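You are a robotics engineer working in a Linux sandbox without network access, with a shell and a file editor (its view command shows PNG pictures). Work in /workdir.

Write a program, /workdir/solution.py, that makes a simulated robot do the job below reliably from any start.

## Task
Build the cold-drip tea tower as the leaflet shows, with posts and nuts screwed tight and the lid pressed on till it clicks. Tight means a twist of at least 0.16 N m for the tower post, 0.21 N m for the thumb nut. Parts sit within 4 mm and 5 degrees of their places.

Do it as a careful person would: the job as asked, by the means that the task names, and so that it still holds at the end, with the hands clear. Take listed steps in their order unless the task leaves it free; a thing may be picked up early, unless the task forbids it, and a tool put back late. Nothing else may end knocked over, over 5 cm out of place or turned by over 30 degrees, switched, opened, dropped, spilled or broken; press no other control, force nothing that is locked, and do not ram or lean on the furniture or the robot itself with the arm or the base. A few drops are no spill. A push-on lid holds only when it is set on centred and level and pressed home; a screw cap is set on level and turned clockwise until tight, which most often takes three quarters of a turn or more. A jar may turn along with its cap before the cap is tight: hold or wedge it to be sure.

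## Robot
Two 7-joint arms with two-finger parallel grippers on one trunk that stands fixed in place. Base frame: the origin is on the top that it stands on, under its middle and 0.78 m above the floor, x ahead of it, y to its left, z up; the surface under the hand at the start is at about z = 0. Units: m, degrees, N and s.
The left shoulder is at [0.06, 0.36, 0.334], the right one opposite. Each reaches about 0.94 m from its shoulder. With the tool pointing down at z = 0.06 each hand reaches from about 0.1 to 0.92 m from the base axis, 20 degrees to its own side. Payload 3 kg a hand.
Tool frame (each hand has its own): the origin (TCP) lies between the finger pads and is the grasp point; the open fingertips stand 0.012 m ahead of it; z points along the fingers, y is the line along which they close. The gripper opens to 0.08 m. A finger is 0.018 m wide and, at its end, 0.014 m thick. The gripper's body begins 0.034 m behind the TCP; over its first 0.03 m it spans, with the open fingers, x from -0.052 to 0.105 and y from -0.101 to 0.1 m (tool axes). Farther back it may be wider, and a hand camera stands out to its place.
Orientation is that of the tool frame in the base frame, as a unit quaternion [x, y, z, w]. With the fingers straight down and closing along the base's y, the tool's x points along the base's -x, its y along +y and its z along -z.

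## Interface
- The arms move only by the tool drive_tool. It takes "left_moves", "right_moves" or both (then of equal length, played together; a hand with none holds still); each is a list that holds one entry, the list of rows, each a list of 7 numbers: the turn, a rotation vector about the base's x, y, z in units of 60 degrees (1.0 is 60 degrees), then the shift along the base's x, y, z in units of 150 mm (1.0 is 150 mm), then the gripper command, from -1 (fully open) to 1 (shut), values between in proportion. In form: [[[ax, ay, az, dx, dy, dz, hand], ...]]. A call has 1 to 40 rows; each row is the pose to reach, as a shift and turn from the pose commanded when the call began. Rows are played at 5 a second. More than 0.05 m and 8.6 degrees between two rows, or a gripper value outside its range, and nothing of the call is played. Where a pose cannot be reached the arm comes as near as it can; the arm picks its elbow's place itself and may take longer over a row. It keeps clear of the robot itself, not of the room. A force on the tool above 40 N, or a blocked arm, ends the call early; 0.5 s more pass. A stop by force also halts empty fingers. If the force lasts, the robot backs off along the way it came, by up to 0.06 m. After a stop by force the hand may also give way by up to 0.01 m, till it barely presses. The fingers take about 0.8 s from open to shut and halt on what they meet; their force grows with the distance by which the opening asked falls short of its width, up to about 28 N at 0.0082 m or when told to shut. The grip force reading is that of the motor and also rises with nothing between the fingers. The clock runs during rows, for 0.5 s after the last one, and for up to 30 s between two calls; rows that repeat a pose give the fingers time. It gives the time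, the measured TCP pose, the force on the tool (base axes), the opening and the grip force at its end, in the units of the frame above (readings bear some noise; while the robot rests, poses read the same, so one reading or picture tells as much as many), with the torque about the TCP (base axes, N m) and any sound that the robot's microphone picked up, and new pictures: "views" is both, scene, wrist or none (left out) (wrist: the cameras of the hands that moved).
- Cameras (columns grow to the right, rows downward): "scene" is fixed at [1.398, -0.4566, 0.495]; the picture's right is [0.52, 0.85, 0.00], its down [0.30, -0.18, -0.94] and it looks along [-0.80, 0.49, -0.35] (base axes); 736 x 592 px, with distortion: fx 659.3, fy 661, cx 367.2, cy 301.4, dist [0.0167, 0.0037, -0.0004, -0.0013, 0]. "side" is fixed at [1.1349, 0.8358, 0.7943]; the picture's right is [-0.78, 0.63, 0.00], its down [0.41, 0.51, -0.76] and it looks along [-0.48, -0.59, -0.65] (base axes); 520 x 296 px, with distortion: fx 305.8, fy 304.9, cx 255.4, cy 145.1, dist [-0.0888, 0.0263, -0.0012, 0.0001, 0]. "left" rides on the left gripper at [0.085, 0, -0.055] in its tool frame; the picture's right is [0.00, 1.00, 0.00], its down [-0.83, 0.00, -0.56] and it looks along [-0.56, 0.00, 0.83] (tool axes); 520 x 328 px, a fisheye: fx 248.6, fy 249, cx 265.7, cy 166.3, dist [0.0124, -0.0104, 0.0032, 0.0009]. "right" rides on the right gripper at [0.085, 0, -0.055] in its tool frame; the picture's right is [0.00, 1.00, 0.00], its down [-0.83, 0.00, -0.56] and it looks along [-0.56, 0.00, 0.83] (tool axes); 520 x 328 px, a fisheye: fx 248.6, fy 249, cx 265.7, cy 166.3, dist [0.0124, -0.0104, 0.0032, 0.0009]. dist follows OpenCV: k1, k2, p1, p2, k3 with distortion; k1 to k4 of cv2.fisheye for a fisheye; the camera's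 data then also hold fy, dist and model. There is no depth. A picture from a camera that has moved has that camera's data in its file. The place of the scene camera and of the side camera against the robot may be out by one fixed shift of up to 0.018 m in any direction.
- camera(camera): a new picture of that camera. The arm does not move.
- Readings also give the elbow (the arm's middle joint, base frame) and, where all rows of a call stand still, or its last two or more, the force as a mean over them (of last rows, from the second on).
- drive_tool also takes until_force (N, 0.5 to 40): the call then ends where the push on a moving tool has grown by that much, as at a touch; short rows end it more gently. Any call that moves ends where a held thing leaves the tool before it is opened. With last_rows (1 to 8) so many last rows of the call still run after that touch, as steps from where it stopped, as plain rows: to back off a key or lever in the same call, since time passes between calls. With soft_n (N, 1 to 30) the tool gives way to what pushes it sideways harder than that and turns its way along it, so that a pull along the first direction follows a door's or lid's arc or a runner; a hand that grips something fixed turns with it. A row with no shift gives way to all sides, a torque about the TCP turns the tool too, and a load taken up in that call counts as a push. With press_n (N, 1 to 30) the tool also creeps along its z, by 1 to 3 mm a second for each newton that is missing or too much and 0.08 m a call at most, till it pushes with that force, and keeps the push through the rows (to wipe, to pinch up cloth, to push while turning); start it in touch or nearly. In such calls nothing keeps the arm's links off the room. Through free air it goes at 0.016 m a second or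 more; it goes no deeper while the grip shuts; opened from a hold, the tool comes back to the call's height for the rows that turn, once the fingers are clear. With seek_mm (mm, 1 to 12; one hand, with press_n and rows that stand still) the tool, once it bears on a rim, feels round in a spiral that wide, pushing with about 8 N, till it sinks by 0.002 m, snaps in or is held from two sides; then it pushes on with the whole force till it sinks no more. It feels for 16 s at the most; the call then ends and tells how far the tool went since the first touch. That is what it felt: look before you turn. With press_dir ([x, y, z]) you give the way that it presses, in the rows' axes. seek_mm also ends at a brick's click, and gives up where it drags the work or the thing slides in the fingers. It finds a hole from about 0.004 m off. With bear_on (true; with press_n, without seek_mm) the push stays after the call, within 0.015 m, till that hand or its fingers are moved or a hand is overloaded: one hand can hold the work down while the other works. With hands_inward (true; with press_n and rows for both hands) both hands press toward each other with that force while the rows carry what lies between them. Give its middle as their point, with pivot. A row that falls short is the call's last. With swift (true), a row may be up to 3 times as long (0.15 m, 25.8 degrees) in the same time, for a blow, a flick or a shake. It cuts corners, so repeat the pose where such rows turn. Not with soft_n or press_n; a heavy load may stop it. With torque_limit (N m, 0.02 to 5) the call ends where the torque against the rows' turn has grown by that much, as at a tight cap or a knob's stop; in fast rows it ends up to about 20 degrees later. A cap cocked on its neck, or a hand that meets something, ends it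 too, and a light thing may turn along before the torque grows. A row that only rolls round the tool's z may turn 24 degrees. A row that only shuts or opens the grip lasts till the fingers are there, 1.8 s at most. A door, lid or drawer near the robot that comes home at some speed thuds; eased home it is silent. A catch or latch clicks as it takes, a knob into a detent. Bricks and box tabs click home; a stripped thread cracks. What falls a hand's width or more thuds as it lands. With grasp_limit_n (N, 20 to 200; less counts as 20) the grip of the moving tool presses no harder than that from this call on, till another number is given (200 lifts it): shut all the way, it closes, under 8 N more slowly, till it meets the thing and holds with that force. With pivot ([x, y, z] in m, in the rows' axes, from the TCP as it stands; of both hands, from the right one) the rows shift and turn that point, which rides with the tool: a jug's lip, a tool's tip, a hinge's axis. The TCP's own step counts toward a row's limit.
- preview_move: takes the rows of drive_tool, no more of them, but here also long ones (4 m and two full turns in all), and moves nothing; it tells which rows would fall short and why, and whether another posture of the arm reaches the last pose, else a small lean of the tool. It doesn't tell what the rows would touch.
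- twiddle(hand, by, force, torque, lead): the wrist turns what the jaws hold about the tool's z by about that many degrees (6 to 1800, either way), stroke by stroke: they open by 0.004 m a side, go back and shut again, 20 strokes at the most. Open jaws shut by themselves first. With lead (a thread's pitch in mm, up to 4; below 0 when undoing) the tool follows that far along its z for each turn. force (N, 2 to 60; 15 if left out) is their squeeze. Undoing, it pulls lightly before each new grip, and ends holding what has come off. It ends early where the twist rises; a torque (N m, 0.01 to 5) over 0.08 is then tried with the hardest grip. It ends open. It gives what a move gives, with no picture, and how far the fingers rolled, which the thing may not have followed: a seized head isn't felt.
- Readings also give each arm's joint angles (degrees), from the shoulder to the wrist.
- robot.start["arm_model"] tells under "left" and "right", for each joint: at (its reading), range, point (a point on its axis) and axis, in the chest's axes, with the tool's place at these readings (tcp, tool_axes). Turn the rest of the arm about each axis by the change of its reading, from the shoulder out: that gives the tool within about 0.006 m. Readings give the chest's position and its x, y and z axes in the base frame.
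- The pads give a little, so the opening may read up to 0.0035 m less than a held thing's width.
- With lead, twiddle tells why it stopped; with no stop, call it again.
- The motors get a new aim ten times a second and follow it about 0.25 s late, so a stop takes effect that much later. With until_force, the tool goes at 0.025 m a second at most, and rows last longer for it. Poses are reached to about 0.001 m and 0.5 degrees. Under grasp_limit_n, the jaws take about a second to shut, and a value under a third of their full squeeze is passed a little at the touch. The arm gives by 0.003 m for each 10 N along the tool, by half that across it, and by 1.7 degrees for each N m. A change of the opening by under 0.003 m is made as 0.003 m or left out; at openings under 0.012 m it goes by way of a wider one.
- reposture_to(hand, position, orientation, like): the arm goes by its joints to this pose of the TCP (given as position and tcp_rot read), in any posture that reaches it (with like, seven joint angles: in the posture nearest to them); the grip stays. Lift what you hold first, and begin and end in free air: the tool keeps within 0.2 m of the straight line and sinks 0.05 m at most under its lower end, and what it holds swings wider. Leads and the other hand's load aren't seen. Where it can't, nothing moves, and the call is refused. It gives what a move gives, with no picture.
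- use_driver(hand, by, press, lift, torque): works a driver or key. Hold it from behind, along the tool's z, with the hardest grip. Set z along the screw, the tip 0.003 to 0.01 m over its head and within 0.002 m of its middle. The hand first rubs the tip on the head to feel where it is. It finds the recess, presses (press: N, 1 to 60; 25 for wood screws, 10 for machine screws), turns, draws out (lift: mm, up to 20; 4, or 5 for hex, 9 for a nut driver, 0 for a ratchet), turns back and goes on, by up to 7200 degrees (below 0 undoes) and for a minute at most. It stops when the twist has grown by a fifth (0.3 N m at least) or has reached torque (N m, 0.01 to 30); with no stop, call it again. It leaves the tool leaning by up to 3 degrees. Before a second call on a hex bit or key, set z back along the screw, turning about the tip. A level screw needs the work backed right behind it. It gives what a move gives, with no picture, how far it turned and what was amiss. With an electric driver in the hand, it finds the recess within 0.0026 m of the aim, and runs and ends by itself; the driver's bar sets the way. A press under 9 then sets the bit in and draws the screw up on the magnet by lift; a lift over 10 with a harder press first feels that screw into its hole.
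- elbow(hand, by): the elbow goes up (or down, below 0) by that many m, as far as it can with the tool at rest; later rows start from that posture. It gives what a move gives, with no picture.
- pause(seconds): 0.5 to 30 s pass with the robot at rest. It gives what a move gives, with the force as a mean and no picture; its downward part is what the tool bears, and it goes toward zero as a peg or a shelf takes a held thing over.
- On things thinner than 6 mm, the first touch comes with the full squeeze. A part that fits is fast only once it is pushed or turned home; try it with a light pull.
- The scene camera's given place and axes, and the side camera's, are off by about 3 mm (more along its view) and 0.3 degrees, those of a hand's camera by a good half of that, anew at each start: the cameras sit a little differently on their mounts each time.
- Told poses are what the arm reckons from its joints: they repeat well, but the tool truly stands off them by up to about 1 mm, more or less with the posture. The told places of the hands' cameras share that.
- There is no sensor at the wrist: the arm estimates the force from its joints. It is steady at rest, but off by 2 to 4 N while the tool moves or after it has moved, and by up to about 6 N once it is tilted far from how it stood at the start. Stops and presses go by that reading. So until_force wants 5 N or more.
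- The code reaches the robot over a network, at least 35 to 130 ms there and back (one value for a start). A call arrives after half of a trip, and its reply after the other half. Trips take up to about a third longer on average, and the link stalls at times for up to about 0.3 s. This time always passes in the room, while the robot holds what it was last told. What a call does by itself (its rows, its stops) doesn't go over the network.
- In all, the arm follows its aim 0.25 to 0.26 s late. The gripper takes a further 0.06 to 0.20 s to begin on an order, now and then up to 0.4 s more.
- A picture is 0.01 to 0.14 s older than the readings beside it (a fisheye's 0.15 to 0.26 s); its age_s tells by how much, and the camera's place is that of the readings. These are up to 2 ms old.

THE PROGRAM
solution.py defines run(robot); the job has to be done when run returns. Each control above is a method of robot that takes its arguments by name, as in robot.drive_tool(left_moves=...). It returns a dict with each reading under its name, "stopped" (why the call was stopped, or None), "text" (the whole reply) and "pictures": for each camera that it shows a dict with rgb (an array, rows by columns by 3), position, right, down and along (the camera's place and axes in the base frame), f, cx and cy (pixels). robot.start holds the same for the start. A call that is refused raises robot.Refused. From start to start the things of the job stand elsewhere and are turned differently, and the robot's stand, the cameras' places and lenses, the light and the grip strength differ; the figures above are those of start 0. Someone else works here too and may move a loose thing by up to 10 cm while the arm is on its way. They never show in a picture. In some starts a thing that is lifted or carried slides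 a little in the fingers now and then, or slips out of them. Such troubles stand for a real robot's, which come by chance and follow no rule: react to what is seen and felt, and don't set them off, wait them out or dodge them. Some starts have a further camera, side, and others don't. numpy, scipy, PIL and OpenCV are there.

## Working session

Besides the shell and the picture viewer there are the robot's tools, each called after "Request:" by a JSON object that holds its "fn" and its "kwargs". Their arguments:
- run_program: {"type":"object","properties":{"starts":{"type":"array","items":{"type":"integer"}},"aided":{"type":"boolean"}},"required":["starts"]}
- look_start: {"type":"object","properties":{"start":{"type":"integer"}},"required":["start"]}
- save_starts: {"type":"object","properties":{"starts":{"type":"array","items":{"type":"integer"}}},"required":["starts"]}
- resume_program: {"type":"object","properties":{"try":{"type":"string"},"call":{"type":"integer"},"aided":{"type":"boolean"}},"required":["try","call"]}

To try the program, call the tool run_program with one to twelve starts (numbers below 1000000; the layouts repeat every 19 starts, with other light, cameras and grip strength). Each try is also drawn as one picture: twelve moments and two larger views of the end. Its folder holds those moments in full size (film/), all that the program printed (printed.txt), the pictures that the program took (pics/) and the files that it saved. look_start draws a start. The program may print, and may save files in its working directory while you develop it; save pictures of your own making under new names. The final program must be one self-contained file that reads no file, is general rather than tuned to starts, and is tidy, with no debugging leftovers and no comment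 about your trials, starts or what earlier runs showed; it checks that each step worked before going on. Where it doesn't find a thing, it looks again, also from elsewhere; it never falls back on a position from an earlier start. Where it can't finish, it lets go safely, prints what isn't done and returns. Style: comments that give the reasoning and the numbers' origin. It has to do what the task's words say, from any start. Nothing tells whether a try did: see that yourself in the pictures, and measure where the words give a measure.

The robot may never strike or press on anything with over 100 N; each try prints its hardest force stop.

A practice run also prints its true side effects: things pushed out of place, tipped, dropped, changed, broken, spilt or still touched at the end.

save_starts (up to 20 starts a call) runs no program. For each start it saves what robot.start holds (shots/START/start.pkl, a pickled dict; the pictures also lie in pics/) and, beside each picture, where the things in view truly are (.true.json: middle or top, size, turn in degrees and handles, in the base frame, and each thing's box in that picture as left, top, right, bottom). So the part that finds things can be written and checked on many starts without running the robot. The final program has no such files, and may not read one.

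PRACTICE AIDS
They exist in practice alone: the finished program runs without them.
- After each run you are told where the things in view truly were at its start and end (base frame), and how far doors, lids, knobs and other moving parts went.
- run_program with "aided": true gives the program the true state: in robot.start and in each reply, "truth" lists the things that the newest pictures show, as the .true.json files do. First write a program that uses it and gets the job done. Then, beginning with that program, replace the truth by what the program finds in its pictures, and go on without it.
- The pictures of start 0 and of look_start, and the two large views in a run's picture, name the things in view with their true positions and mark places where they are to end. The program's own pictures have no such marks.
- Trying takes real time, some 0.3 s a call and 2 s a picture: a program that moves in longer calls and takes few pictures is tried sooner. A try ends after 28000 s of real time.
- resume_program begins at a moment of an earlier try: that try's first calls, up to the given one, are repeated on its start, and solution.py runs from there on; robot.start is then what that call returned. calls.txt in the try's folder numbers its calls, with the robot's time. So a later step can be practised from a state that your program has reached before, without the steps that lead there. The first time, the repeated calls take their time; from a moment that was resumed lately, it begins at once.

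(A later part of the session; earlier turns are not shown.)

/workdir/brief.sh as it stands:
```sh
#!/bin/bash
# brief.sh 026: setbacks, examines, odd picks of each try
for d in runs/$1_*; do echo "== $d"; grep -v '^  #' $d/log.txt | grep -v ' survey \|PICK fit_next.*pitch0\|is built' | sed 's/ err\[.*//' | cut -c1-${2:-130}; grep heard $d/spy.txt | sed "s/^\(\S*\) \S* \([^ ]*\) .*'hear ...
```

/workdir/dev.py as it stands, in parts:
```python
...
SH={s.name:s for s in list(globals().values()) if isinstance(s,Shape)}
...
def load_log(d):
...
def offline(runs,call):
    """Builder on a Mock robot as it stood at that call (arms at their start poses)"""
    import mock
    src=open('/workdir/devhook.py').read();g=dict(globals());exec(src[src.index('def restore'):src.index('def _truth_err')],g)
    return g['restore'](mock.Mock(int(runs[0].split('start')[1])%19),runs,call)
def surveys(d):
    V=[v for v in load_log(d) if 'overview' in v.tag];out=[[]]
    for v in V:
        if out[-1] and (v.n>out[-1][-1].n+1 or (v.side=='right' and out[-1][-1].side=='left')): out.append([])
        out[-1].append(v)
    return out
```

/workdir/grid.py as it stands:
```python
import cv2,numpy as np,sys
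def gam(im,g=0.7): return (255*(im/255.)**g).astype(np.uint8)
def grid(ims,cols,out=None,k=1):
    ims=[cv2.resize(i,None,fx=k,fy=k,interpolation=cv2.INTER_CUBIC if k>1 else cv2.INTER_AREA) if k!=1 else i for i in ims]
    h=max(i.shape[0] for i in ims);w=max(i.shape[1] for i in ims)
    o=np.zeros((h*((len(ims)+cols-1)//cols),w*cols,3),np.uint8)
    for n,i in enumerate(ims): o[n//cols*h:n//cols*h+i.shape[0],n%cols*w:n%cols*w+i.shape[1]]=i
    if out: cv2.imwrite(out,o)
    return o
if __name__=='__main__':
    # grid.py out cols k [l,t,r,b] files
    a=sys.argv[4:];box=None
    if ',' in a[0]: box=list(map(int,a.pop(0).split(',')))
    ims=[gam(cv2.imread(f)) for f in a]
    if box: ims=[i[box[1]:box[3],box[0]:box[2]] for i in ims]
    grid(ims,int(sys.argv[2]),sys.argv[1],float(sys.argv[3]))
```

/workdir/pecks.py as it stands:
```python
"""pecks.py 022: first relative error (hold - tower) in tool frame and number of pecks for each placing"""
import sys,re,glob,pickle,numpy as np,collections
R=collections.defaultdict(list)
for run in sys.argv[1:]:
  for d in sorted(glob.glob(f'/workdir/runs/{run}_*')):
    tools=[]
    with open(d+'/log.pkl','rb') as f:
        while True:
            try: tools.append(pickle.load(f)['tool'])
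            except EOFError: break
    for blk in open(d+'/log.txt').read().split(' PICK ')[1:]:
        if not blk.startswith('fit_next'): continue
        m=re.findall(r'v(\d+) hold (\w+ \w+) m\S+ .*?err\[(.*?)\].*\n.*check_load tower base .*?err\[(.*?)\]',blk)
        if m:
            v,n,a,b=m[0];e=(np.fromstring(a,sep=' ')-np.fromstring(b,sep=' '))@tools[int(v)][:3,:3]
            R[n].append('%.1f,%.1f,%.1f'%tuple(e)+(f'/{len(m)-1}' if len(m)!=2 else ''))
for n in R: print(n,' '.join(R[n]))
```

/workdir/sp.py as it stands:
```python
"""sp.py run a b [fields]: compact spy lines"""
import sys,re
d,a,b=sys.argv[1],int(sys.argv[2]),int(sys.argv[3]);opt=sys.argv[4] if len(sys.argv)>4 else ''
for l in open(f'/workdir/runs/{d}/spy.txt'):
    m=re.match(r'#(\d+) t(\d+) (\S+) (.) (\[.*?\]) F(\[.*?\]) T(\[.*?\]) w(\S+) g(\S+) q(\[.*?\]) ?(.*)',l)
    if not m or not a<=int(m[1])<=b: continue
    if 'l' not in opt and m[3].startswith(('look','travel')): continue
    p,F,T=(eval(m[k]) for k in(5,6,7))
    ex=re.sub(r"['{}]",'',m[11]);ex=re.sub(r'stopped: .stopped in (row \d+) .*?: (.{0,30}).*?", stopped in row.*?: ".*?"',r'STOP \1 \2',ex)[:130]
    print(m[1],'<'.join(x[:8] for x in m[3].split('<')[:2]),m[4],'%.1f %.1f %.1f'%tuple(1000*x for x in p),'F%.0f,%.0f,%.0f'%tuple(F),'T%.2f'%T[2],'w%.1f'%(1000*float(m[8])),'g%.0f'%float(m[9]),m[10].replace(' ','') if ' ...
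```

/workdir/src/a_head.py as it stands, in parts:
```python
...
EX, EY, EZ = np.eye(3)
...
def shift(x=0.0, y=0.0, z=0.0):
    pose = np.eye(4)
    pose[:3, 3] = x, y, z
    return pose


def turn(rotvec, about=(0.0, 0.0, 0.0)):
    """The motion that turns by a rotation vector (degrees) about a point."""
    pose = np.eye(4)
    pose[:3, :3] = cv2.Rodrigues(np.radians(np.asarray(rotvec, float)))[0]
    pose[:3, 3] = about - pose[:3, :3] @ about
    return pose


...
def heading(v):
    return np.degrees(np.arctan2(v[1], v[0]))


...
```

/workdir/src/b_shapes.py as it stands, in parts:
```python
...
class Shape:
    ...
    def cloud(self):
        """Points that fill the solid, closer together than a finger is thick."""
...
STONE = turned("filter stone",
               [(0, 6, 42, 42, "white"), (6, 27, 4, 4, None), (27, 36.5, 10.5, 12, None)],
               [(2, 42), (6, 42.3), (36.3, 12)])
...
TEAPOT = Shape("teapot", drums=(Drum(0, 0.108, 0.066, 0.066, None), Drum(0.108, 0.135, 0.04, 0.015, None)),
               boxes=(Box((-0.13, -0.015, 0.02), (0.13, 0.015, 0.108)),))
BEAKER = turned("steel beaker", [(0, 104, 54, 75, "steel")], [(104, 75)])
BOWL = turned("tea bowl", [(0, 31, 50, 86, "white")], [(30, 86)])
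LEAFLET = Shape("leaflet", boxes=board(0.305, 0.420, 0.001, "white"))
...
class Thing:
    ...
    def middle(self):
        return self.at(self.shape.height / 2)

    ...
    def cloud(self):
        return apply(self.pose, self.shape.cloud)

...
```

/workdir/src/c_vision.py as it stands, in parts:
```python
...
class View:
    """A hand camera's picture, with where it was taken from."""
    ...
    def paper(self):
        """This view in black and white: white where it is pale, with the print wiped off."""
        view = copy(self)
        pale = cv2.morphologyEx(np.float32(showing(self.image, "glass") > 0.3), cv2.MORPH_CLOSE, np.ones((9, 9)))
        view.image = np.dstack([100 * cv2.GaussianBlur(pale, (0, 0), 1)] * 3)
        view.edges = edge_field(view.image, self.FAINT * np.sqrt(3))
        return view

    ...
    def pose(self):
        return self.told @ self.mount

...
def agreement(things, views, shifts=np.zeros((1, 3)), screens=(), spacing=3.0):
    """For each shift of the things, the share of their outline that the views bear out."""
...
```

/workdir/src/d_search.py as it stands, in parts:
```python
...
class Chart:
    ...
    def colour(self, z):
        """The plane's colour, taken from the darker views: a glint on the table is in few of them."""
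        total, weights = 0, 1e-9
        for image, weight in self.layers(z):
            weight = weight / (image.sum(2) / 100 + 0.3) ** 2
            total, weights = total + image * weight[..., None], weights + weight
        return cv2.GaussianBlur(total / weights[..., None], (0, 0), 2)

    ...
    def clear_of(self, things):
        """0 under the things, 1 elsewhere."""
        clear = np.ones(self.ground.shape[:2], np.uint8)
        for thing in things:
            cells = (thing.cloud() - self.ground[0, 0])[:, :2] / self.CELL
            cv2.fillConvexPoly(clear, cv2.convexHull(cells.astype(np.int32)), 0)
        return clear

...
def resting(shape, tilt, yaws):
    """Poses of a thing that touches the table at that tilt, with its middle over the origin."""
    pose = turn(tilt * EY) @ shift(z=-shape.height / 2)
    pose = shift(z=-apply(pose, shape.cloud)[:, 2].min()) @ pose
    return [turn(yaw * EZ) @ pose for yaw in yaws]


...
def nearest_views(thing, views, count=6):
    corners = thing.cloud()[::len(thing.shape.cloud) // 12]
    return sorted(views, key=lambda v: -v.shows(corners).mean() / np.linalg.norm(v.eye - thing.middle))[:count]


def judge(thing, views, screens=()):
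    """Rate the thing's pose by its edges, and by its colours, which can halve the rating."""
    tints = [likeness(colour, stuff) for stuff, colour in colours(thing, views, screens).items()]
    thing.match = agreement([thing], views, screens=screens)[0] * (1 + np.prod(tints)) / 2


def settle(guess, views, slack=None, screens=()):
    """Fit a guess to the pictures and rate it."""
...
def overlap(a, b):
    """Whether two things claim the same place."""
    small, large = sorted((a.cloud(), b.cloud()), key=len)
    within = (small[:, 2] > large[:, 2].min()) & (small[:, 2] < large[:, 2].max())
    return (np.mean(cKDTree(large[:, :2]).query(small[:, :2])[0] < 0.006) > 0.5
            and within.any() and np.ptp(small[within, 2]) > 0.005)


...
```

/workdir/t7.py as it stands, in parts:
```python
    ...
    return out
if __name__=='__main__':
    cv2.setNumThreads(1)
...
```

```bash
cd /workdir; ./brief.sh 028 | grep -v 'PICK\|snap' | cut -c1-170; grep -c 'PICK relay' runs/028*/log.txt | tr '\n' ' '; python3 pecks.py 028 | grep 'nut\|shelf\|post' | cut -c1-250; awk '/PICK .* dark/{f=1} f' runs/028_start61/log.txt | head -36 | cut -c1-135 | tr -s ' '
```

```text
== runs/028_start58
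#77 EXAMINE water tank [0.106 0.356 0.057] T130 m0.36 -> T1 m0.11 (T57 m0.10)
#86 EXAMINE water tank [ 0.572 -0.073  0.026] T86 m0.30 -> T90 m0.63 (T37 m0.14)
== runs/028_start61
#59 EXAMINE leaf chamber [0.451 0.525 0.036] T0 m0.27 -> T55 m0.24 (T22 m0.17)
#68 EXAMINE leaf chamber [ 0.708 -0.183  0.027] T45 m0.66 -> T46 m0.74 (T134 m0.33)
#77 EXAMINE water tank [ 0.517 -0.137  0.037] T67 m0.60 -> T67 m0.73 (T111 m0.29)
Setback: the left hand did not get where it was sent: stopped in row 7 (left hand): the force on the tool passed its limit at 45 N
While putting a part aside, the left hand did not get where it was sent: stopped in row 8 (left hand): the force on the tool passe
#180 EXAMINE filter stone [ 0.118 -0.648  0.013] T125 m0.57 -> T141 m0.04 (T67 m0.04)
Setback: the right arm stopped on its way: stopped (right hand): the arm was blocked (forearm on something outside); the commanded
#219 EXAMINE filter stone [0.776 0.023 0.019] T0 m0.77 -> T0 m0.85 (T32 m0.25)
#227 EXAMINE thumb nut [0.806 0.144 0.008] T0 m0.74 -> T1 m0.81 (T180 m0.51)
#237 EXAMINE water tank [ 0.536 -0.038  0.03 ] T89 m0.47 -> T90 m0.62 (T59 m0.22)
Setback: the filter stone does not go into its place.
While putting a part aside, the filter stone does not go into its place.
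#457 EXAMINE filter stone [0.774 0.021 0.019] T3 m0.76 -> T0 m0.85 (T33 m0.25)
#468 EXAMINE water tank [ 0.536 -0.038  0.03 ] T90 m0.41 -> T89 m0.61 (T57 m0.23)
Setback: the leaf chamber has slipped out of the right hand.
#921 EXAMINE leaf chamber [ 0.784 -0.153  0.029] T54 m0.34 -> T90 m0.64 (T57 m0.29)
Setback: the dark shelf has slipped out of the left hand.
#1059 EXAMINE dark shelf [ 0.78  -0.643  0.024] T23 m0.23 -> T25 m0.13 (T25 m0.13)
#1068 EXAMINE dark shelf [0.663 0.099 0.228] T1 m0.09 -> T4 m0.15 (T4 m0.15)
#1106 EXAMINE dark shelf [0.67  0.119 0.252] T5 m0.16 -> T4 m0.11 (T4 m0.11)
Setback: the dark shelf is not where it was.
#1156 EXAMINE dark shelf [0.696 0.281 0.005] T1 m0.25 -> T3 m0.24 (T3 m0.24)
#1164 EXAMINE dark shelf [0.655 0.095 0.223] T2 m0.11 -> T4 m0.17 (T4 m0.17)
#1200 EXAMINE dark shelf [0.668 0.113 0.222] T1 m0.10 -> T1 m0.12 (T1 m0.12)
Setback: the dark shelf is not where it was.
#1250 EXAMINE dark shelf [ 0.769 -0.654  0.028] T31 m0.25 -> T8 m0.11 (T8 m0.11)
#1259 EXAMINE dark shelf [0.67  0.118 0.251] T2 m0.14 -> T2 m0.11 (T2 m0.11)
#1298 EXAMINE dark shelf [ 0.763 -0.659  0.024] T19 m0.22 -> T25 m0.12 (T25 m0.12)
#1307 EXAMINE dark shelf [0.655 0.095 0.223] T2 m0.10 -> T7 m0.18 (T7 m0.18)
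Setback: the dark shelf is not where it was.
Not done: fit the dark shelf, fit the thumb nut, fit the thumb nut, fit the water tank, fit the tank lid.
#1019 take_posture<travel<carry_to<set_down thud, thud
#1020 set_fingers<let_go<free_hands<build thud, thud
== runs/028_start63
Setback: the tank lid has slipped out of the right hand.
#121 EXAMINE tank lid [ 0.788 -0.147  0.016] T0 m0.68 -> T0 m0.46 (T178 m0.19)
== runs/028_start65
#58 EXAMINE water tank [ 0.36  -0.115  0.03 ] T90 m0.47 -> T90 m0.67 (T55 m0.17)
Setback: the leaf chamber is not where it was.
#390 EXAMINE leaf chamber [0.31  0.53  0.036] T0 m0.28 -> T53 m0.26 (T21 m0.17)
#399 EXAMINE leaf chamber [ 0.53  -0.404  0.026] T86 m0.64 -> T90 m0.70 (T57 m0.27)
#408 EXAMINE water tank [ 0.371 -0.11   0.029] T90 m0.50 -> T90 m0.66 (T54 m0.26)
== runs/028_start69
#58 EXAMINE leaf chamber [0.398 0.388 0.036] T0 m0.28 -> T54 m0.22 (T88 m0.11)
#68 EXAMINE leaf chamber [ 0.61  -0.351  0.027] T90 m0.57 -> T90 m0.73 (T55 m0.30)
#77 EXAMINE water tank [ 0.638 -0.108  0.033] T75 m0.47 -> T75 m0.68 (T106 m0.35)
== runs/028_start71
Setback: the steel funnel is not where it was.
#98 EXAMINE steel funnel [ 0.616 -0.154  0.014] T0 m0.74 -> T0 m0.75 (T165 m0.40)
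== runs/028_start73
Setback: the left hand met something beside the dark shelf.
== runs/028_start74
#59 EXAMINE water tank [ 0.682 -0.082  0.027] T90 m0.30 -> T90 m0.66 (T55 m0.20)
runs/028_start58/log.txt:1 runs/028_start61/log.txt:10 runs/028_start63/log.txt:3 runs/028_start65/log.txt:1 runs/028_start69/log.txt:1 runs/028_start71/log.txt:2 runs/028_start73/log.txt:4 runs/028_start74/log.txt:2 tower post 0.6,-0.1,-1.2 0.8,-0.6,-1.3 -1.0,-1.1,1.0 -1.0,-0.1,-1.1 0.0,0.5,-0.2 -0.5,0.5,0.8 2.1,0.5,-2.2 -0.8,0.1,0.6 -0.4,0.1,-0.5 -0.6,-0.2,0.3 -1.0,-0.2,1.1 -0.3,-0.2,0.3 -0.3,0.4,-0.2 0.6,-0.0,-1.4 0.2,-0.1,-1.0 0.1,0.5,-1.2
pale shelf -0.7,0.6,0.6 -1.1,0.7,0.7 -0.5,0.5,0.5 0.5,0.6,-0.3 0.4,-0.0,0.6 -0.7,0.6,0.8 -0.3,-0.9,0.4 -0.3,0.1,-0.3
dark shelf 0.2,0.2,0.1 -0.6,0.3,1.0 -0.3,0.6,0.6 0.5,0.1,-0.0 -1.1,0.8,1.2 -1.1,0.2,1.1 -0.2,1.0,0.2
thumb nut -0.6,-0.3,0.5 0.1,-0.3,-0.3 -0.4,0.1,0.5 -1.1,0.4,0.4 -0.8,0.5,-0.2 0.5,-0.4,-0.3 -0.6,0.8,0.2 0.2,1.0,-0.4 -0.0,-0.0,-0.8 -0.1,-1.2,0.0 0.0,-0.8,-0.3 0.3,0.8,0.1/2 -0.2,0.3,0.2 -0.7,1.2,-0.4
#1005 PICK fit_next dark shelf [0.622 0.441 0.018] left pitch0 h15 cost0.5
 #1011 v301 pick dark shelf m0.83/0.54 d[ 0.3 -0.3 -0.1] T6.3 err[-0.5 -0.6 0.7] trueT6 
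 #1013 v302 pick dark shelf m0.79/0.42 d[-0.1 -0. 0. ] T6.4 err[-0.6 -0.6 0.7] trueT6 
 #1013 v302 pick dark shelf m0.82/0.48 d[ 0. 0. -0.] T6.4 err[-0.5 -0.6 0.7] trueT6 
 #1018 v303 hold dark shelf m0.52 slip[-0.4 -0. 0. ] piv[-0. 0.2 -0. ] err[ 0.5 -0.5 0.8] trueT6 
Setback: the dark shelf has slipped out of the left hand.
#1059 EXAMINE dark shelf [ 0.78 -0.643 0.024] T23 m0.23 -> T25 m0.13 (T25 m0.13) err[-412.5 -898.8 795.6] trueT0
#1068 EXAMINE dark shelf [0.663 0.099 0.228] T1 m0.09 -> T4 m0.15 (T4 m0.15) err[-530.8 -169.9 1001.8] trueT0
#1068 survey base 71; leafl 67 T60; teapo 0; block 90; bowl 78; lid 75; bowl 74; nut 73; bowl 71; nut 63; tank 49; beake 30
#1106 EXAMINE dark shelf [0.67 0.119 0.252] T5 m0.16 -> T4 m0.11 (T4 m0.11) err[-505.2 -152.9 1020.2] trueT0
#1106 survey base 71; leafl 67 T60; teapo 0; block 88; nut 78; lid 77; bowl 74; nut 73; bowl 71; bowl 70; tank 61; beake 33
 #1107 v343 seen_in tower base m0.74/0.39 d[-0.1 0. 0.4] T0.0 err[-1.2 0.7 0.4] trueT0 
 #1107 v343 seen_in dark shelf m0.03/0.02 d[0. 0. 0.] T0.0 err[-525.2 -143.4 995.4] trueT0 FAIL
 #1115 v347 seen_in tower base m0.72/0.42 d[-0.1 -0.2 0.1] T0.1 err[-1.3 0.5 0.1] trueT0 
 #1115 v347 seen_in dark shelf m0.02/0.03 d[0. 0. 0.] T0.1 err[-525.1 -143.6 995.1] trueT0 FAIL
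Setback: the dark shelf is not where it was.
#1156 EXAMINE dark shelf [0.696 0.281 0.005] T1 m0.25 -> T3 m0.24 (T3 m0.24) err[-509. 25.9 777.9] trueT0
#1164 EXAMINE dark shelf [0.655 0.095 0.223] T2 m0.11 -> T4 m0.17 (T4 m0.17) err[-534. -160.7 995.3] trueT0
#1164 survey base 72; leafl 63 T60; teapo 0; block 88; lid 77; bowl 73; bowl 72; bowl 72; nut 67; nut 65; tank 60; beake 28
#1200 EXAMINE dark shelf [0.668 0.113 0.222] T1 m0.10 -> T1 m0.12 (T1 m0.12) err[-530.1 -155.2 994. ] trueT0
#1200 survey base 72; leafl 68 T60; teapo 0; block 91; lid 79; bowl 77; bowl 73; nut 72; bowl 68; nut 61; tank 53; beake 30
 #1201 v387 seen_in tower base m0.73/0.39 d[ 0.5 -0.4 0.4] T0.0 err[-0.8 0.4 0.4] trueT0 
 #1201 v387 seen_in dark shelf m-0.00/-0.01 d[0. 0. 0.] T0.0 err[-524.7 -143.7 995.4] trueT0 FAIL
 #1209 v391 seen_in tower base m0.72/0.41 d[-0.5 -0. 0.2] T0.1 err[-1.2 0.4 0.2] trueT0 
 #1209 v391 seen_in dark shelf m0.02/0.02 d[0. 0. 0.] T0.1 err[-525. -143.7 995.2] trueT0 FAIL
Setback: the dark shelf is not where it was.
#1250 EXAMINE dark shelf [ 0.769 -0.654 0.028] T31 m0.25 -> T8 m0.11 (T8 m0.11) err[-422.5 -904.9 770.3] trueT0
#1259 EXAMINE dark shelf [0.67 0.118 0.251] T2 m0.14 -> T2 m0.11 (T2 m0.11) err[-524.2 -133.7 1027.6] trueT0
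#1259 survey base 72; leafl 67 T60; teapo 0; block 88; bowl 76; lid 76; nut 75; nut 72; bowl 72; bowl 70; tank 60; beake 31
#1298 EXAMINE dark shelf [ 0.763 -0.659 0.024] T19 m0.22 -> T25 m0.12 (T25 m0.12) err[-428. -914.8 799.4] trueT0
#1307 EXAMINE dark shelf [0.655 0.095 0.223] T2 m0.10 -> T7 m0.18 (T7 m0.18) err[-536. -159.1 998.3] trueT0
#1307 survey base 72; leafl 63 T60; teapo 0; block 88; lid 77; bowl 74; bowl 73; bowl 70; nut 67; nut 65; tank 59; beake 30
 #1308 v436 seen_in tower base m0.75/0.43 d[-0.1 -0.2 0.2] T0.0 err[-0.9 0.6 0.2] trueT0 
 #1308 v436 seen_in dark shelf m0.06/0.07 d[0. 0. 0.] T0.0 err[-524.9 -143.5 995.2] trueT0 FAIL
 #1316 v440 seen_in tower base m0.72/0.41 d[-0.3 -0.2 0.1] T0.1 err[-1.3 0.3 0.1] trueT0 
 #1316 v440 seen_in dark shelf m0.02/0.03 d[0. 0. 0.] T0.1 err[-525. -143.8 995.1] trueT0 FAIL
```

```bash
cd /workdir && awk '/#180 /{exit} {print}' runs/028_start61/log.txt | tail -22 | cut -c1-150 | tr -s ' '; grep -n -i 'stopped' runs/028_start61/spy.txt | grep -v 'changed' | cut -c1-330 | tr -s ' '; grep 'PICK' runs/028_start61/log.txt | head -12; python3 sp.py 028_start61 1016 1020 q
```

```text
 #88 v36 hold tower post m0.69 slip[ 0.4 0.5 -0.8] piv[ 0.1 0.1 -0. ] err[0.7 0.3 1.6] trueT0 
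 #91 v37 hold tower post m0.57 slip[-0.9 -0.2 0.2] piv[ 0. 0.3 -0. ] err[0.7 0.7 1. ] trueT0 
 #93 v38 hold tower post m0.57 slip[-0.6 0.5 0.5] piv[-0. 0.1 -0. ] err[0.8 0.4 1.5] trueT0 
 #96 v39 hold tower post m0.58 slip[-0.1 -0.6 0. ] piv[-0.2 0.1 0. ] err[1. 1. 0.4] trueT1 
#98 PICK relay pale shelf [0.685 0.283 0.012] left pitch0 h20 cost2.1
 #104 v40 pick pale shelf m0.87/0.45 d[ 0.9 -0.7 0.5] T13.1 err[ 0.2 -0.9 0.7] trueT13 
 #106 v41 pick pale shelf m0.85/0.41 d[-0. -0.4 0.1] T11.9 err[ 0.2 -1.2 0.8] trueT13 
 #106 v41 pick pale shelf m0.88/0.44 d[ 0. 0.2 -0.1] T12.5 err[ 0.2 -1. 0.7] trueT13 
 #111 v42 hold pale shelf m0.49 slip[-0.3 0.4 -0.2] piv[-0.1 0. 0.3] err[-0.7 -1.1 1. ] trueT12 
 #113 v43 hold pale shelf m0.80 slip[-0.4 -0.5 0.7] piv[-0. 4.4 0. ] err[ 0.4 -0.7 0.8] trueT4 
 #115 v44 hold pale shelf m0.82 slip[ 0.1 -0.2 0.4] piv[0.1 0. 0. ] err[-0.6 -1. 0.5] trueT0 
 #118 v45 hold pale shelf m0.85 slip[-0.2 0.3 -0.2] piv[ 0. -0. 0.] err[-0.4 -0.8 0.3] trueT0 
#120 PICK relay filter stone [0.78 0.02 0.019] left pitch15 h36 cost1.2
 #123 v46 pick filter stone m0.83/0.14 d[ 0.2 -0.2 -0.3] T0.0 err[-1.4 0.1 -0.5] trueT0 
 #125 v47 pick filter stone m0.82/0.14 d[ 0.1 -0.3 0.1] T0.0 err[-1.3 -0.3 -0.5] trueT0 
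 #125 v47 pick filter stone m0.85/0.15 d[-0.2 0.3 0.3] T0.0 err[-1.5 0. -0.2] trueT0 
 #130 v48 hold filter stone m0.77 slip[-0.7 0.2 0.2] piv[-0.2 0.2 0. ] err[-1. -0.3 -0.6] trueT0 
 #132 v49 hold filter stone m0.72 slip[ 0.1 -0.2 -0.1] piv[-0. -0.1 0. ] err[-0.6 0.8 -0.8] trueT0 
Setback: the left hand did not get where it was sent: stopped in row 7 (left hand): the force on the tool passed its limit at 45 N (the readings are f
 #134 v50 hold filter stone m0.28 slip[-13.4 -0. -5.8] piv[ -0. -31.9 0. ] err[ 13.8 -16. -3.1] trueT3 
 #136 v51 hold filter stone m0.38 slip[ 0.6 -0.3 -0.3] piv[-0. 0.3 0. ] err[-10.3 12.1 -14.9] trueT35 
While putting a part aside, the left hand did not get where it was sent: stopped in row 8 (left hand): the force on the tool passed its limit at 40 N 
133:#133 t455 move<carry_to<set_down<leave l [0.3633, -0.0338, 0.127] F[1.8, -0.6, -0.8] T[0.12, -0.07, -0.03] w0.0109 g34.0 q[71, 11, -16, 148, 14, 5, -8] {'stopped': 'stopped in row 7 (left hand): the force on the tool passed its limit at 45 N (the readings are from after the stop); the commanded pose is now the measured one',
137:#137 t470 move<carry_to<set_down<leave l [0.407, -0.0191, 0.0757] F[0.4, 1.1, 1.9] T[-0.13, 0.03, 0.0] w0.0109 g34.0 q[32, 22, 9, 142, -31, 0, -159] {'stopped': 'stopped in row 8 (left hand): the force on the tool passed its limit at 40 N (the readings are from after the stop); the commanded pose is now the measured one', 's
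182:#182 t595 take_posture<travel<visit<<genexpr> r [0.2871, -0.5803, 0.1086] F[-0.1, 1.6, 0.4] T[-0.06, 0.0, 0.1] w0.0251 g0.0 q[-87, -11, 51, 170, 29, 20, 50] {'stopped': 'stopped (right hand): the arm was blocked (forearm on something outside); the commanded pose is now the measured one', 'the right forearm leant on something
614:#614 t1528 run_down<screw_home<fasten<build l [0.6726, 0.0297, 0.2148] F[1.7, 1.7, 0.1] T[-0.2, 0.08, 0.48] w0.0136 g22.7 q[24, 32, 5, 90, -4, 58, 38] {'stopped': 'stopped in row 3 (left hand): the torque grew by the amount asked; the commanded pose is now the measured one', 'hardest press of base, trunk or arm so far': '43 
626:#626 t1549 run_down<screw_home<fasten<build l [0.6735, 0.0288, 0.2136] F[2.3, 1.4, 1.2] T[-0.13, 0.18, 0.12] w0.0134 g19.1 q[0, 38, 35, 89, -24, 61, -137] {'stopped': 'stopped in row 11 (left hand): the torque grew by the amount asked; the commanded pose is now the measured one', 'hardest press of base, trunk or arm so far':
632:#632 t1559 run_down<screw_home<fasten<build l [0.6722, 0.0292, 0.2139] F[0.9, -0.8, 0.4] T[0.09, -0.01, 0.33] w0.0133 g19.4 q[22, 33, 8, 90, -5, 58, 15] {'stopped': 'stopped in row 3 (left hand): the torque grew by the amount asked; the commanded pose is now the measured one', 'hardest press of base, trunk or arm so far': '4
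712:#712 t1732 run_down<screw_home<fasten<build l [0.6684, 0.1898, 0.2151] F[-0.6, 1.1, -0.8] T[0.01, 0.21, 0.14] w0.0131 g21.5 q[-1, 22, 18, 107, -9, 52, -57] {'stopped': 'stopped in row 8 (left hand): the torque grew by the amount asked; the commanded pose is now the measured one', 'hardest press of base, trunk or arm so far':
736:#736 t1776 run_down<screw_home<fasten<build l [0.6683, 0.1898, 0.2135] F[1.5, -0.8, 0.4] T[-0.02, 0.08, 0.37] w0.0133 g20.4 q[3, 22, 14, 107, -7, 51, -31] {'stopped': 'stopped in row 7 (left hand): the torque grew by the amount asked; the commanded pose is now the measured one', 'hardest press of base, trunk or arm so far': 
880:#880 t2104 move<pick<_devpk<fit_next r [0.7281, -0.1833, 0.107] F[-0.8, 0.7, -0.2] T[-0.04, -0.12, 0.03] w0.0098 g0.0 q[10, 60, 4, 57, 6, 88, 1] {'stopped': 'stopped in row 6 (right hand): the held thing left the tool; the commanded pose is now the measured one', 'hardest press of base, trunk or arm so far': '43 N', 'stops s
1019:#1019 t2402 take_posture<travel<carry_to<set_down l [0.6728, 0.1147, 0.4843] F[1.7, 0.8, 2.4] T[0.13, 0.06, 0.44] w0.0102 g0.0 q[20, 21, 2, 68, 0, 91, -68] {'stopped': 'stopped (left hand): the held thing left the tool; the commanded pose is now the measured one', 'heard': 'thud, thud', 'hardest press of base, trunk or arm 
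#77 PICK relay tower post [ 0.62  -0.31   0.115] right pitch0 h193 cost2.9
#98 PICK relay pale shelf [0.685 0.283 0.012] left pitch0 h20 cost2.1
#120 PICK relay filter stone [0.78  0.02  0.019] left pitch15 h36 cost1.2
#237 PICK relay tower post [ 0.62  -0.254  0.115] right pitch0 h193 cost3.0
#256 PICK relay filter stone [0.776 0.022 0.018] left pitch15 h36 cost1.2
#468 PICK relay filter stone [0.775 0.021 0.018] left pitch15 h36 cost1.0
#489 PICK relay thumb nut [0.806 0.144 0.008] left pitch0 h15 cost2.5
#508 PICK relay thumb nut [ 0.849 -0.113  0.008] right pitch15 h17 cost7.0
#530 PICK relay tank lid [ 0.78  -0.236  0.016] right pitch0 h29 cost2.5
#551 PICK fit_next tower post [0.561 0.098 0.111] right pitch0 h193 cost2.9
#662 PICK fit_next tower post [0.559 0.165 0.111] left pitch0 h193 cost2.9
#763 PICK fit_next tea carafe [0.56  0.017 0.032] left pitch0 h58 cost2.8
1016 set_fing<grip l 621.8 441.8 27.1 F2,0,0 T0.11 w57.4 g34 [-10,34,1,120,14,27,-92] hardest press of base, trunk or arm so far: 43 N, stops so far: 3, the hardest at 45 N
1017 move<pick l 622.3 441.5 86.5 F1,-1,-2 T0.22 w57.4 g34 [-9,26,0,122,12,33,-90] hardest press of base, trunk or arm so far: 43 N, stops so far: 3, the hardest at 45 N
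1019 take_pos<travel l 672.8 114.7 484.3 F2,1,2 T0.44 w10.2 g0 [20,21,2,68,0,91,-68] stopped: stopped (left hand): the held thing left the tool; the commanded pose is now the measured one, heard: thud, thud, hardest
1020 set_fing<let_go l 673.4 114.7 483.4 F2,1,1 T0.36 w22.4 g0 [20,21,2,68,0,91,-68] heard: thud, thud, hardest press of base, trunk or arm so far: 43 N, stops so far: 3, the hardest at 45 N
```

```bash
cd /workdir && sed -n '/^def scenery/,/^def /p' src/d_search.py; grep -n -A3 '^BEAKER\|^TEAPOT\|^LEAFLET\|^BOWL' src/b_shapes.py; cat > t5.py <<'E'
from dev import *
V=load_log('028_start61')
for n in (49,100,170,300): print([(t.name,t.middle.round(2)[:2].tolist()) for t in V[n].things if t.shape in (BEAKER,TEAPOT,LEAFLET)])
print({tuple(v.tool[:2,3].round(2).tolist()) for v in V if v.tag[0]=='check_load' and v.load.shape is STONE})
b=offline(['028_start61'],120);c=b.chart
im=gam(c.colour(0).clip(0,255))[...,::-1].copy();free=c.bare*c.table*c.clear_of(b.loose+b.tower)
cv2.drawContours(im,cv2.findContours(free.astype(np.uint8),cv2.RETR_LIST,cv2.CHAIN_APPROX_NONE)[0],-1,(255,120,0),1)
im=np.rot90(im)[:,::-1]
a=np.hstack([cv2.resize(gam(V[n].image)[...,::-1],(375,236)) for n in (49,50)])
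cv2.imwrite('v/a.png',np.vstack([im,a]))
E
python3 t5.py; ls runs/028_start61/film
```

```text
def scenery(chart):
    """The leaflet, by the outline of its paper, and the teapot, which hardly shows an edge, by its colour."""
    paper = Chart([view.paper() for view in chart.views], *chart.corners)
    paper.table = cv2.erode(chart.table, np.ones((15, 15)))     # the floor beyond the rim is pale too
    places = paper.by_edges(LEAFLET, resting(LEAFLET, LEAFLET_LEAN, range(-60, 61, 2)), 6)
    leaflet = ranked(settle(Thing(LEAFLET, pose), paper.views) for pose in places)[0]
    place, = chart.by_patch(chart.blackness(0.06), TEAPOT.cloud, range(0, 180, 10), 1)
    return [leaflet, Thing(TEAPOT, place)]


def chart_guesses(chart, shape):
183:TEAPOT = Shape("teapot", drums=(Drum(0, 0.108, 0.066, 0.066, None), Drum(0.108, 0.135, 0.04, 0.015, None)),
184-               boxes=(Box((-0.13, -0.015, 0.02), (0.13, 0.015, 0.108)),))
185:BEAKER = turned("steel beaker", [(0, 104, 54, 75, "steel")], [(104, 75)])
186:BOWL = turned("tea bowl", [(0, 31, 50, 86, "white")], [(30, 86)])
187:LEAFLET = Shape("leaflet", boxes=board(0.305, 0.420, 0.001, "white"))
188:LEAFLET_LEAN = 60
189-
190-SHELVES, VESSELS = (PALE_SHELF, DARK_SHELF), (CHAMBER, TANK)
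191-BLOCK_SEATS = {POST: [shift(x, 0, 0.004) for x in POST_HOLES],
[('leaflet', [0.39, -0.33]), ('teapot', [0.39, 0.18])]
[('leaflet', [0.43, -0.24]), ('teapot', [0.39, 0.18]), ('steel beaker', [0.32, -0.01])]
[('leaflet', [0.43, -0.26]), ('teapot', [0.4, 0.18]), ('steel beaker', [0.32, -0.01])]
[('leaflet', [0.43, -0.24]), ('teapot', [0.39, 0.18]), ('steel beaker', [0.32, -0.01])]
{(0.52, 0.29), (0.53, 0.28), (0.56, 0.35), (0.53, 0.48), (0.53, 0.29), (0.67, 0.11), (0.53, 0.49)}
00_0s.png
01_40s.png
02_124s.png
03_274s.png
04_467s.png
05_673s.png
06_1129s.png
07_1557s.png
08_1921s.png
09_2245s.png
10_2773s.png
11_3178s.png
```

View /workdir/v/a.png

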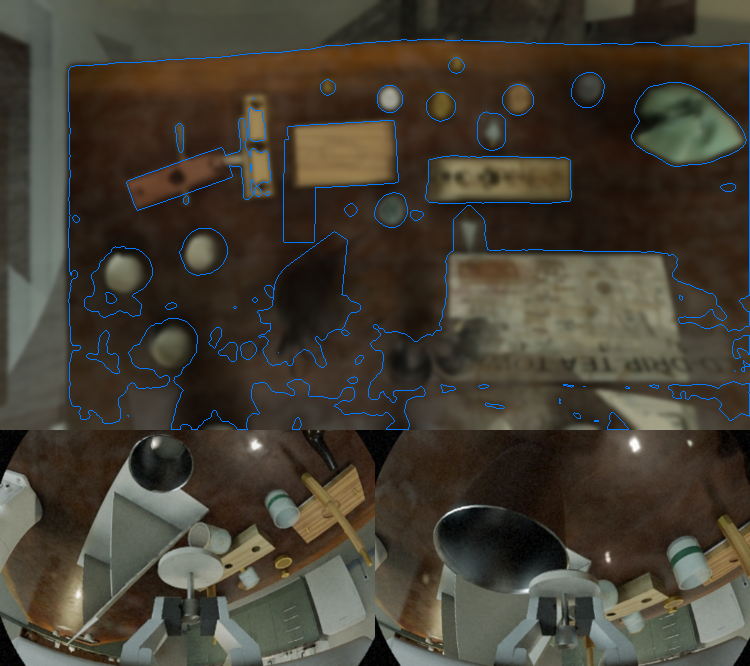

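View /workdir/runs/028_start61/film/05_673s.png

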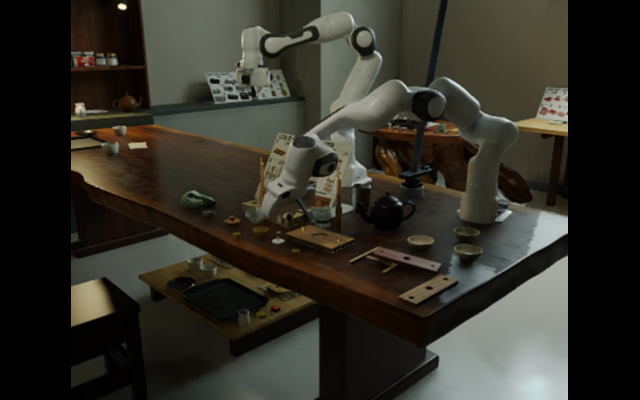

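```bash
cd /workdir; sed -n '/^def surveys/,/^def /p' dev.py; sed -n '/^def chart_guesses/,/^def hiding_places/p;/^def settle/,/^def /p' src/d_search.py; cat > t8.py <<'E'
"""cache all surveys: v/surveys.pkl = [(run, entries, things after, truth)]"""
import pickle,glob,os,collections
out=[];names=collections.Counter()
for d in sorted(glob.glob('runs/02[2678]_start*')+glob.glob('runs/015_start*')):
    E=[]
    with open(d+'/log.pkl','rb') as f:
        while True:
            try: E.append(pickle.load(f))
            except EOFError: break
    T={t['name']:t for e in E for t in e['truth'] if 'centre' in t};names.update(T.keys())
    cur=[];k=0
    for i,e in enumerate(E):
        if 'overview' in e['tag']: cur.append(e)
        elif cur and 'calibrate_camera' not in e['tag']:
            for c in cur: c['mount']=[x for x in E if x['side']==c['side']][-1]['mount']
            if k<3: out.append((d[5:]+'.%d'%k,cur[:14],e['things'],T))
            cur=[];k+=1
pickle.dump(out,open('v/surveys.pkl','wb'));print(len(out),names)
E
python3 t8.py
```

```text
def surveys(d):
    V=[v for v in load_log(d) if 'overview' in v.tag];out=[[]]
    for v in V:
        if out[-1] and (v.n>out[-1][-1].n+1 or (v.side=='right' and out[-1][-1].side=='left')): out.append([])
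        out[-1].append(v)
    return out
def settle(guess, views, slack=None, screens=()):
    """Fit a guess to the pictures and rate it."""
    views, floor = nearest_views(guess, views), guess.cloud()[:, 2].min()
    slack = freedom(guess) if slack is None else slack
    fit([guess], views, slack, screens, (9, 7, 6, 5, 4, 3, 2, 1.5) if slack is LOOSE else (4, 3, 2))
    judge(guess, views, screens)
    if guess.shape.is_round:        # a fit that has left its support, or sunk into the table, is a chance match
        lowest = guess.cloud()[:, 2].min()
        guess.match *= 0.5 + 0.5 / (1 + ((lowest - floor) / 0.01) ** 4 + (min(lowest, 0) / 0.004) ** 4)
    return guess


def overlap(a, b):
def chart_guesses(chart, shape):
    """Where the chart shows a thing's edges as they are when it stands, or those of a lying post."""
    poses = resting(shape, 0, [0] if shape.is_round else range(0, 180, 4))
    if shape in SHELVES:        # they lie on the table, on a 12 mm rest, or on other things
        poses = np.concatenate([shift(z=z) @ poses for z in (0.008, 0.028)])
    places = chart.by_edges(shape, poses, 6 if shape.is_round else 3)
    if shape is POST:
        places += chart.by_edges(POST, resting(POST, 90, range(0, 360, 5)), 4)
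    return [Thing(shape, pose) for pose in places]


def seated_guesses(chart, block):
    """The parts that may stand in the block. They and its empty holes tell which way round it stands."""
    ways = [[settle(Thing(BLOCK, pose), chart.views),
             *(settle(Thing(shape, pose @ seat), chart.views) for shape in BLOCK_SEATS for seat in BLOCK_SEATS[shape])]
            for pose in block.pose @ spins(BLOCK)]
    right_way, *parts = max(ways, key=lambda way: sum(max(thing.match - SEEN, 0) for thing in way))
    block.pose = right_way.pose
    return parts


def search(chart, wanted, known, before=()):
    """Find things of the wanted shapes: standing on the table, in the parts block, or as they were before."""
    guesses = [guess for shape in dict.fromkeys(wanted) for guess in chart_guesses(chart, shape)]
    guesses += [copy(thing) for thing in before if thing.shape in wanted]
    guesses = [settle(guess, chart.views) for guess in guesses]
    for block in choose(guesses, [BLOCK], known):
        guesses += seated_guesses(chart, block)
    return choose(guesses, wanted, known)


def hiding_places(chart, shape, known):
59 Counter({'tower base': 32, 'pale shelf': 32, 'dark shelf': 32, 'tea carafe': 32, 'steel funnel': 32, 'leaf chamber': 32, 'filter stone': 32, 'drip spreader': 32, 'water tank': 32, 'tower post': 32, 'thumb nut': 32, 'tank lid': 32, 'leaflet': 32, 'tasting bowl': 32, 'linen napkin': 32, 'parts block': 32, 'teapot lid': 32, 'dark teapot': 32, 'shelf rest': 32, 'steel beaker': 30})
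```

```bash
cd /workdir && cat > t9.py <<'E'
from dev import *
S=pickle.load(open('v/surveys.pkl','rb'))
def true_leaflet(t): return Thing(LEAFLET,shift(*t['centre'][:2])@turn((t['yaw']-90)*EZ)@shift(.021)@resting(LEAFLET,60,[0])[0])
def errs(things,T):
    g={t.shape:t for t in things};L=true_leaflet(T['leaflet'])
    return (np.abs(g[LEAFLET].cloud()-L.cloud()).max()*1e3,np.linalg.norm(g[TEAPOT].middle[:2]-T['teapot lid']['centre'][:2])*1e3,
      -1 if 'steel beaker' not in T else np.linalg.norm(g[BEAKER].middle[:2]-T['steel beaker']['centre'][:2])*1e3 if BEAKER in g else 999,(heading(g[TEAPOT].pose[:3,0])-150+90)%180-90,sum(t.shape is BOWL for t in things))
def views_of(E): return [View(dict(e['pic'],rgb=cv2.imdecode(e['pic']['rgb'],1)),e['tool'],e['opening'],e['mount']) for e in E]
if __name__=='__main__':
    print('; '.join(n[9:]+' %d %d %d %d %d'%errs([Thing(SH[a],p) for a,p,_ in th],T) for n,E,th,T in S))
    print(S[0][3]['leaflet'],S[0][3]['steel beaker'])
    print({int(n[9:-2])%19:(T['leaflet']['yaw'],(np.subtract(T['steel beaker']['centre'],T['leaflet']['centre'])[:2]*100).round().astype(int).tolist()) for n,E,th,T in S if 'steel beaker' in T})
E
python3 t9.py
```

```text
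0.0 2 5 999 0 3; 0.1 4 13 2 0 3; 1.0 4 263 999 70 3; 1.1 3 12 2 0 3; 11.0 3 262 -1 70 3; 15.0 2 10 4 0 3; 15.1 3 779 2 -90 3; 12.0 4 5 3 0 3; 12.1 4 15 2 0 3; 12.2 3 9 3 0 3; 14.0 4 3 3 0 3; 14.1 4 10 0 0 3; 4.0 15 4 2 0 3; 4.1 37 4 2 0 3; 4.2 6 3 1 0 3; 8.0 56 15 3 10 3; 8.1 18 39 2 60 3; 39.0 3 22 2 -10 3; 39.1 3 26 2 -10 3; 39.2 3 3 2 0 3; 40.0 5 4 3 0 3; 40.1 5 5 1 0 3; 40.2 6 1 1 0 3; 41.0 3 4 0 0 3; 43.0 5 3 2 0 3; 47.0 3 12 3 0 3; 51.0 4 4 2 0 3; 51.1 4 8 1 0 3; 51.2 5 5 2 0 3; 55.0 4 5 2 0 3; 56.0 3 6 1 0 3; 44.0 5 7 3 0 3; 44.1 4 12 2 0 3; 44.2 4 3 3 0 3; 45.0 3 5 999 0 3; 48.0 3 11 2 0 3; 48.1 3 7 2 0 3; 49.0 16 22 -1 -10 3; 49.1 16 19 -1 0 3; 49.2 4 23 -1 -10 3; 53.0 2 11 2 0 3; 54.0 5 1 2 0 3; 57.0 4 5 3 0 3; 57.1 5 9 999 0 3; 70.0 5 4 2 0 3; 58.0 3 25 1 -10 3; 61.0 89 4 999 0 3; 61.1 451 7 32 0 3; 61.2 3 4 2 0 3; 63.0 4 10 4 0 3; 63.1 4 11 1 0 3; 65.0 55 17 2 10 3; 65.1 16 15 2 0 3; 69.0 4 5 3 0 3; 71.0 4 7 3 0 3; 71.1 4 11 3 0 3; 73.0 5 0 2 0 3; 73.1 5 2 2 0 3; 74.0 5 7 2 0 3
{'name': 'leaflet', 'centre': [0.344, -0.212, 0.133], 'size': [0.42, 0.193, 0.265], 'yaw': 96.0, 'tilt': 0, 'foot_top_z': [0.0, 0.265]} {'name': 'steel beaker', 'centre': [0.222, 0.11, 0.053], 'size': [0.077, 0.075, 0.105], 'yaw': 90.0, 'tilt': 0, 'foot_top_z': [0.0, 0.105]}
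{0: (96.0, [-12, 32]), 1: (101.0, [-9, 32]), 15: (102.0, [-6, 28]), 12: (88.0, [-9, 28]), 14: (92.0, [-5, 27]), 4: (94.0, [-8, 24]), 8: (96.0, [-7, 26]), 2: (79.0, [-10, 30]), 3: (94.0, [-4, 27]), 5: (84.0, [-10, 30]), 9: (91.0, [-10, 29]), 13: (87.0, [-6, 27]), 17: (89.0, [-7, 30]), 18: (85.0, [-6, 27]), 6: (92.0, [-12, 29]), 7: (94.0, [-10, 30]), 10: (93.0, [-5, 28]), 16: (90.0, [-11, 27])}
```

```bash
cd /workdir && sed -n 182p runs/028_start61/spy.txt | cut -c280-620; python3 sp.py 028_start61 176 182 q | cut -c1-110; sed -n '/^def judge/,/^def /p;/^def overlap/,/^def scenery/p;/^def hiding_places/,/^def /p' src/*.py; cat > t10.py <<'E'
from t9 import *
for n,E,th,T in S:
    if n[9:] in ('8.0','61.0','61.1','4.1','49.0','45.0','57.1','0.0'):
        V=views_of(E);P=[v.paper() for v in V];L=settle(true_leaflet(T['leaflet']),P);got=[Thing(SH[a],p) for a,p,_ in th if a=='leaflet'][0];judge(got,nearest_views(got,P))
        s=f"{n} true {L.match:.2f} moved {np.abs(L.cloud()-true_leaflet(T['leaflet']).cloud()).max()*1e3:.0f} got {got.match:.2f} all {agreement([L],P)[0]:.2f} {agreement([got],P)[0]:.2f}"
        if 'steel beaker' in T:
            B=settle(Thing(BEAKER,shift(*T['steel beaker']['centre'][:2])),V);s+=f" beaker {B.match:.2f} {agreement([B],nearest_views(B,V))[0]:.2f} ov {overlap(B,L)}"
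        print(s)
        if n[9:]=='61.0': cv2.imwrite('v/a.png',np.vstack([np.hstack([cv2.resize(gam(v.image)[...,::-1]*.7+p.image*(1,0,0),(260,164)) for v,p in list(zip(V,P))[k:k+4]]) for k in (0,4)]))
E
python3 t10.py
```

```text
red one', 'the right forearm leant on something, up to 44 N': '', 'hardest press of base, trunk or arm so far': '43 N', 'stops so far': '3, the hardest at 45 N', 'stopped (right hand)': 'the arm was blocked (forearm on something outside); the commanded pose is now the measured one'}
177 take_pos<travel r 118.2 -687.6 130.8 F-0,-2,1 T0.10 w25.1 g0 [-88,-3,7,155,4,48,-175] stops so far: 2, the
179 take_pos<travel r 187.6 -648.9 65.5 F2,2,-1 T-0.04 w25.1 g0 [-45,23,0,142,-41,71,-12] stops so far: 2, the
181 move<travel r 187.5 -648.7 105.2 F1,4,-2 T0.20 w25.1 g0 [-45,16,0,144,-39,75,-15] stops so far: 2, the har
182 take_pos<travel r 287.1 -580.3 108.6 F-0,2,0 T0.10 w25.1 g0 [-87,-11,51,170,29,20,50] stopped: stopped (ri
def judge(thing, views, screens=()):
    """Rate the thing's pose by its edges, and by its colours, which can halve the rating."""
    tints = [likeness(colour, stuff) for stuff, colour in colours(thing, views, screens).items()]
    thing.match = agreement([thing], views, screens=screens)[0] * (1 + np.prod(tints)) / 2


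def settle(guess, views, slack=None, screens=()):
def overlap(a, b):
    """Whether two things claim the same place."""
    small, large = sorted((a.cloud(), b.cloud()), key=len)
    within = (small[:, 2] > large[:, 2].min()) & (small[:, 2] < large[:, 2].max())
    return (np.mean(cKDTree(large[:, :2]).query(small[:, :2])[0] < 0.006) > 0.5
            and within.any() and np.ptp(small[within, 2]) > 0.005)


def alike(a, b):
    """Whether two things are one and the same, as far as an overview can tell."""
    return (a.shape is b.shape and np.linalg.norm(a.middle - b.middle) < 0.01
            and np.linalg.norm(swing(a.pose[:3, 2], b.pose[:3, 2])) < 10)


def stands_in_block(thing):
    """A post would hardly, and a vessel cannot, stand upright anywhere else."""
    return thing.shape in BLOCK_SEATS and tilt_of(thing.pose) < 5 and thing.pose[2, 3] > 0.002


def ranked(things):
    return sorted(things, key=lambda thing: -thing.match)


def choose(guesses, wanted, known):
    """Give each wanted shape its best guess, the surest first, on a spot that is still free."""
    wanted, chosen = list(wanted), []
    for guess in ranked(guesses):
        rivals = [thing for thing in (*known, *chosen)
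                  if not (thing.shape is BLOCK and guess.shape in BLOCK_SEATS)]
        if guess.match > SEEN and guess.shape in wanted and not any(overlap(guess, r) for r in rivals):
            wanted.remove(guess.shape)
            chosen.append(guess)
    return chosen


def scenery(chart):
def hiding_places(chart, shape, known):
    """Sets of spots on which a fallen part may lie: by unexplained patches of its colour, and on boards."""
    coloured = showing(chart.colour(min(shape.height / 2, 0.025)), [*shape.patches][-1])
    coloured = cv2.morphologyEx(coloured, cv2.MORPH_CLOSE, np.ones((11, 11)))       # over print and bands
    coloured = cv2.morphologyEx(coloured, cv2.MORPH_TOPHAT, np.ones((45, 45)))      # no part is 9 cm wide
    for place in chart.by_patch(coloured * chart.table * chart.clear_of(known), shape.cloud, [0], 8):
        yield place[:3, 3] + level_shifts(0.028, 0.004)
    for thing in known:
        if thing.shape in (BASE, BLOCK, *SHELVES):
            low, high, _ = thing.shape.boxes[0]
            yield apply(thing.pose, lattice(spaced(low[0], high[0], 0.004), spaced(low[1], high[1], 0.004), [high[2]]))


def tumbled_guesses(shape, views, spots, count, screens=()):
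015_start0.0 true 0.61 moved 4 got 0.61 all 0.69 0.68 beaker 0.20 0.36 ov False
022_start4.1 true 0.53 moved 5 got 0.25 all 0.59 0.28 beaker 0.21 0.27 ov False
022_start8.0 true 0.07 moved 7 got 0.41 all 0.05 0.45 beaker 0.29 0.35 ov False
027_start45.0 true 0.66 moved 4 got 0.66 all 0.74 0.74 beaker 0.20 0.28 ov False
027_start49.0 true 0.43 moved 4 got 0.27 all 0.44 0.28
027_start57.1 true 0.58 moved 5 got 0.58 all 0.65 0.65 beaker 0.22 0.23 ov False
028_start61.0 true 0.03 moved 5 got 0.37 all 0.01 0.43 beaker 0.00 0.00 ov False
028_start61.1 true -0.01 moved 7 got 0.26 all -0.02 0.30 beaker 0.01 0.01 ov False[ WARN:0@3.351] global loadsave.cpp:1063 imwrite_ Unsupported depth image for selected encoder is fallbacked to CV_8U.
```

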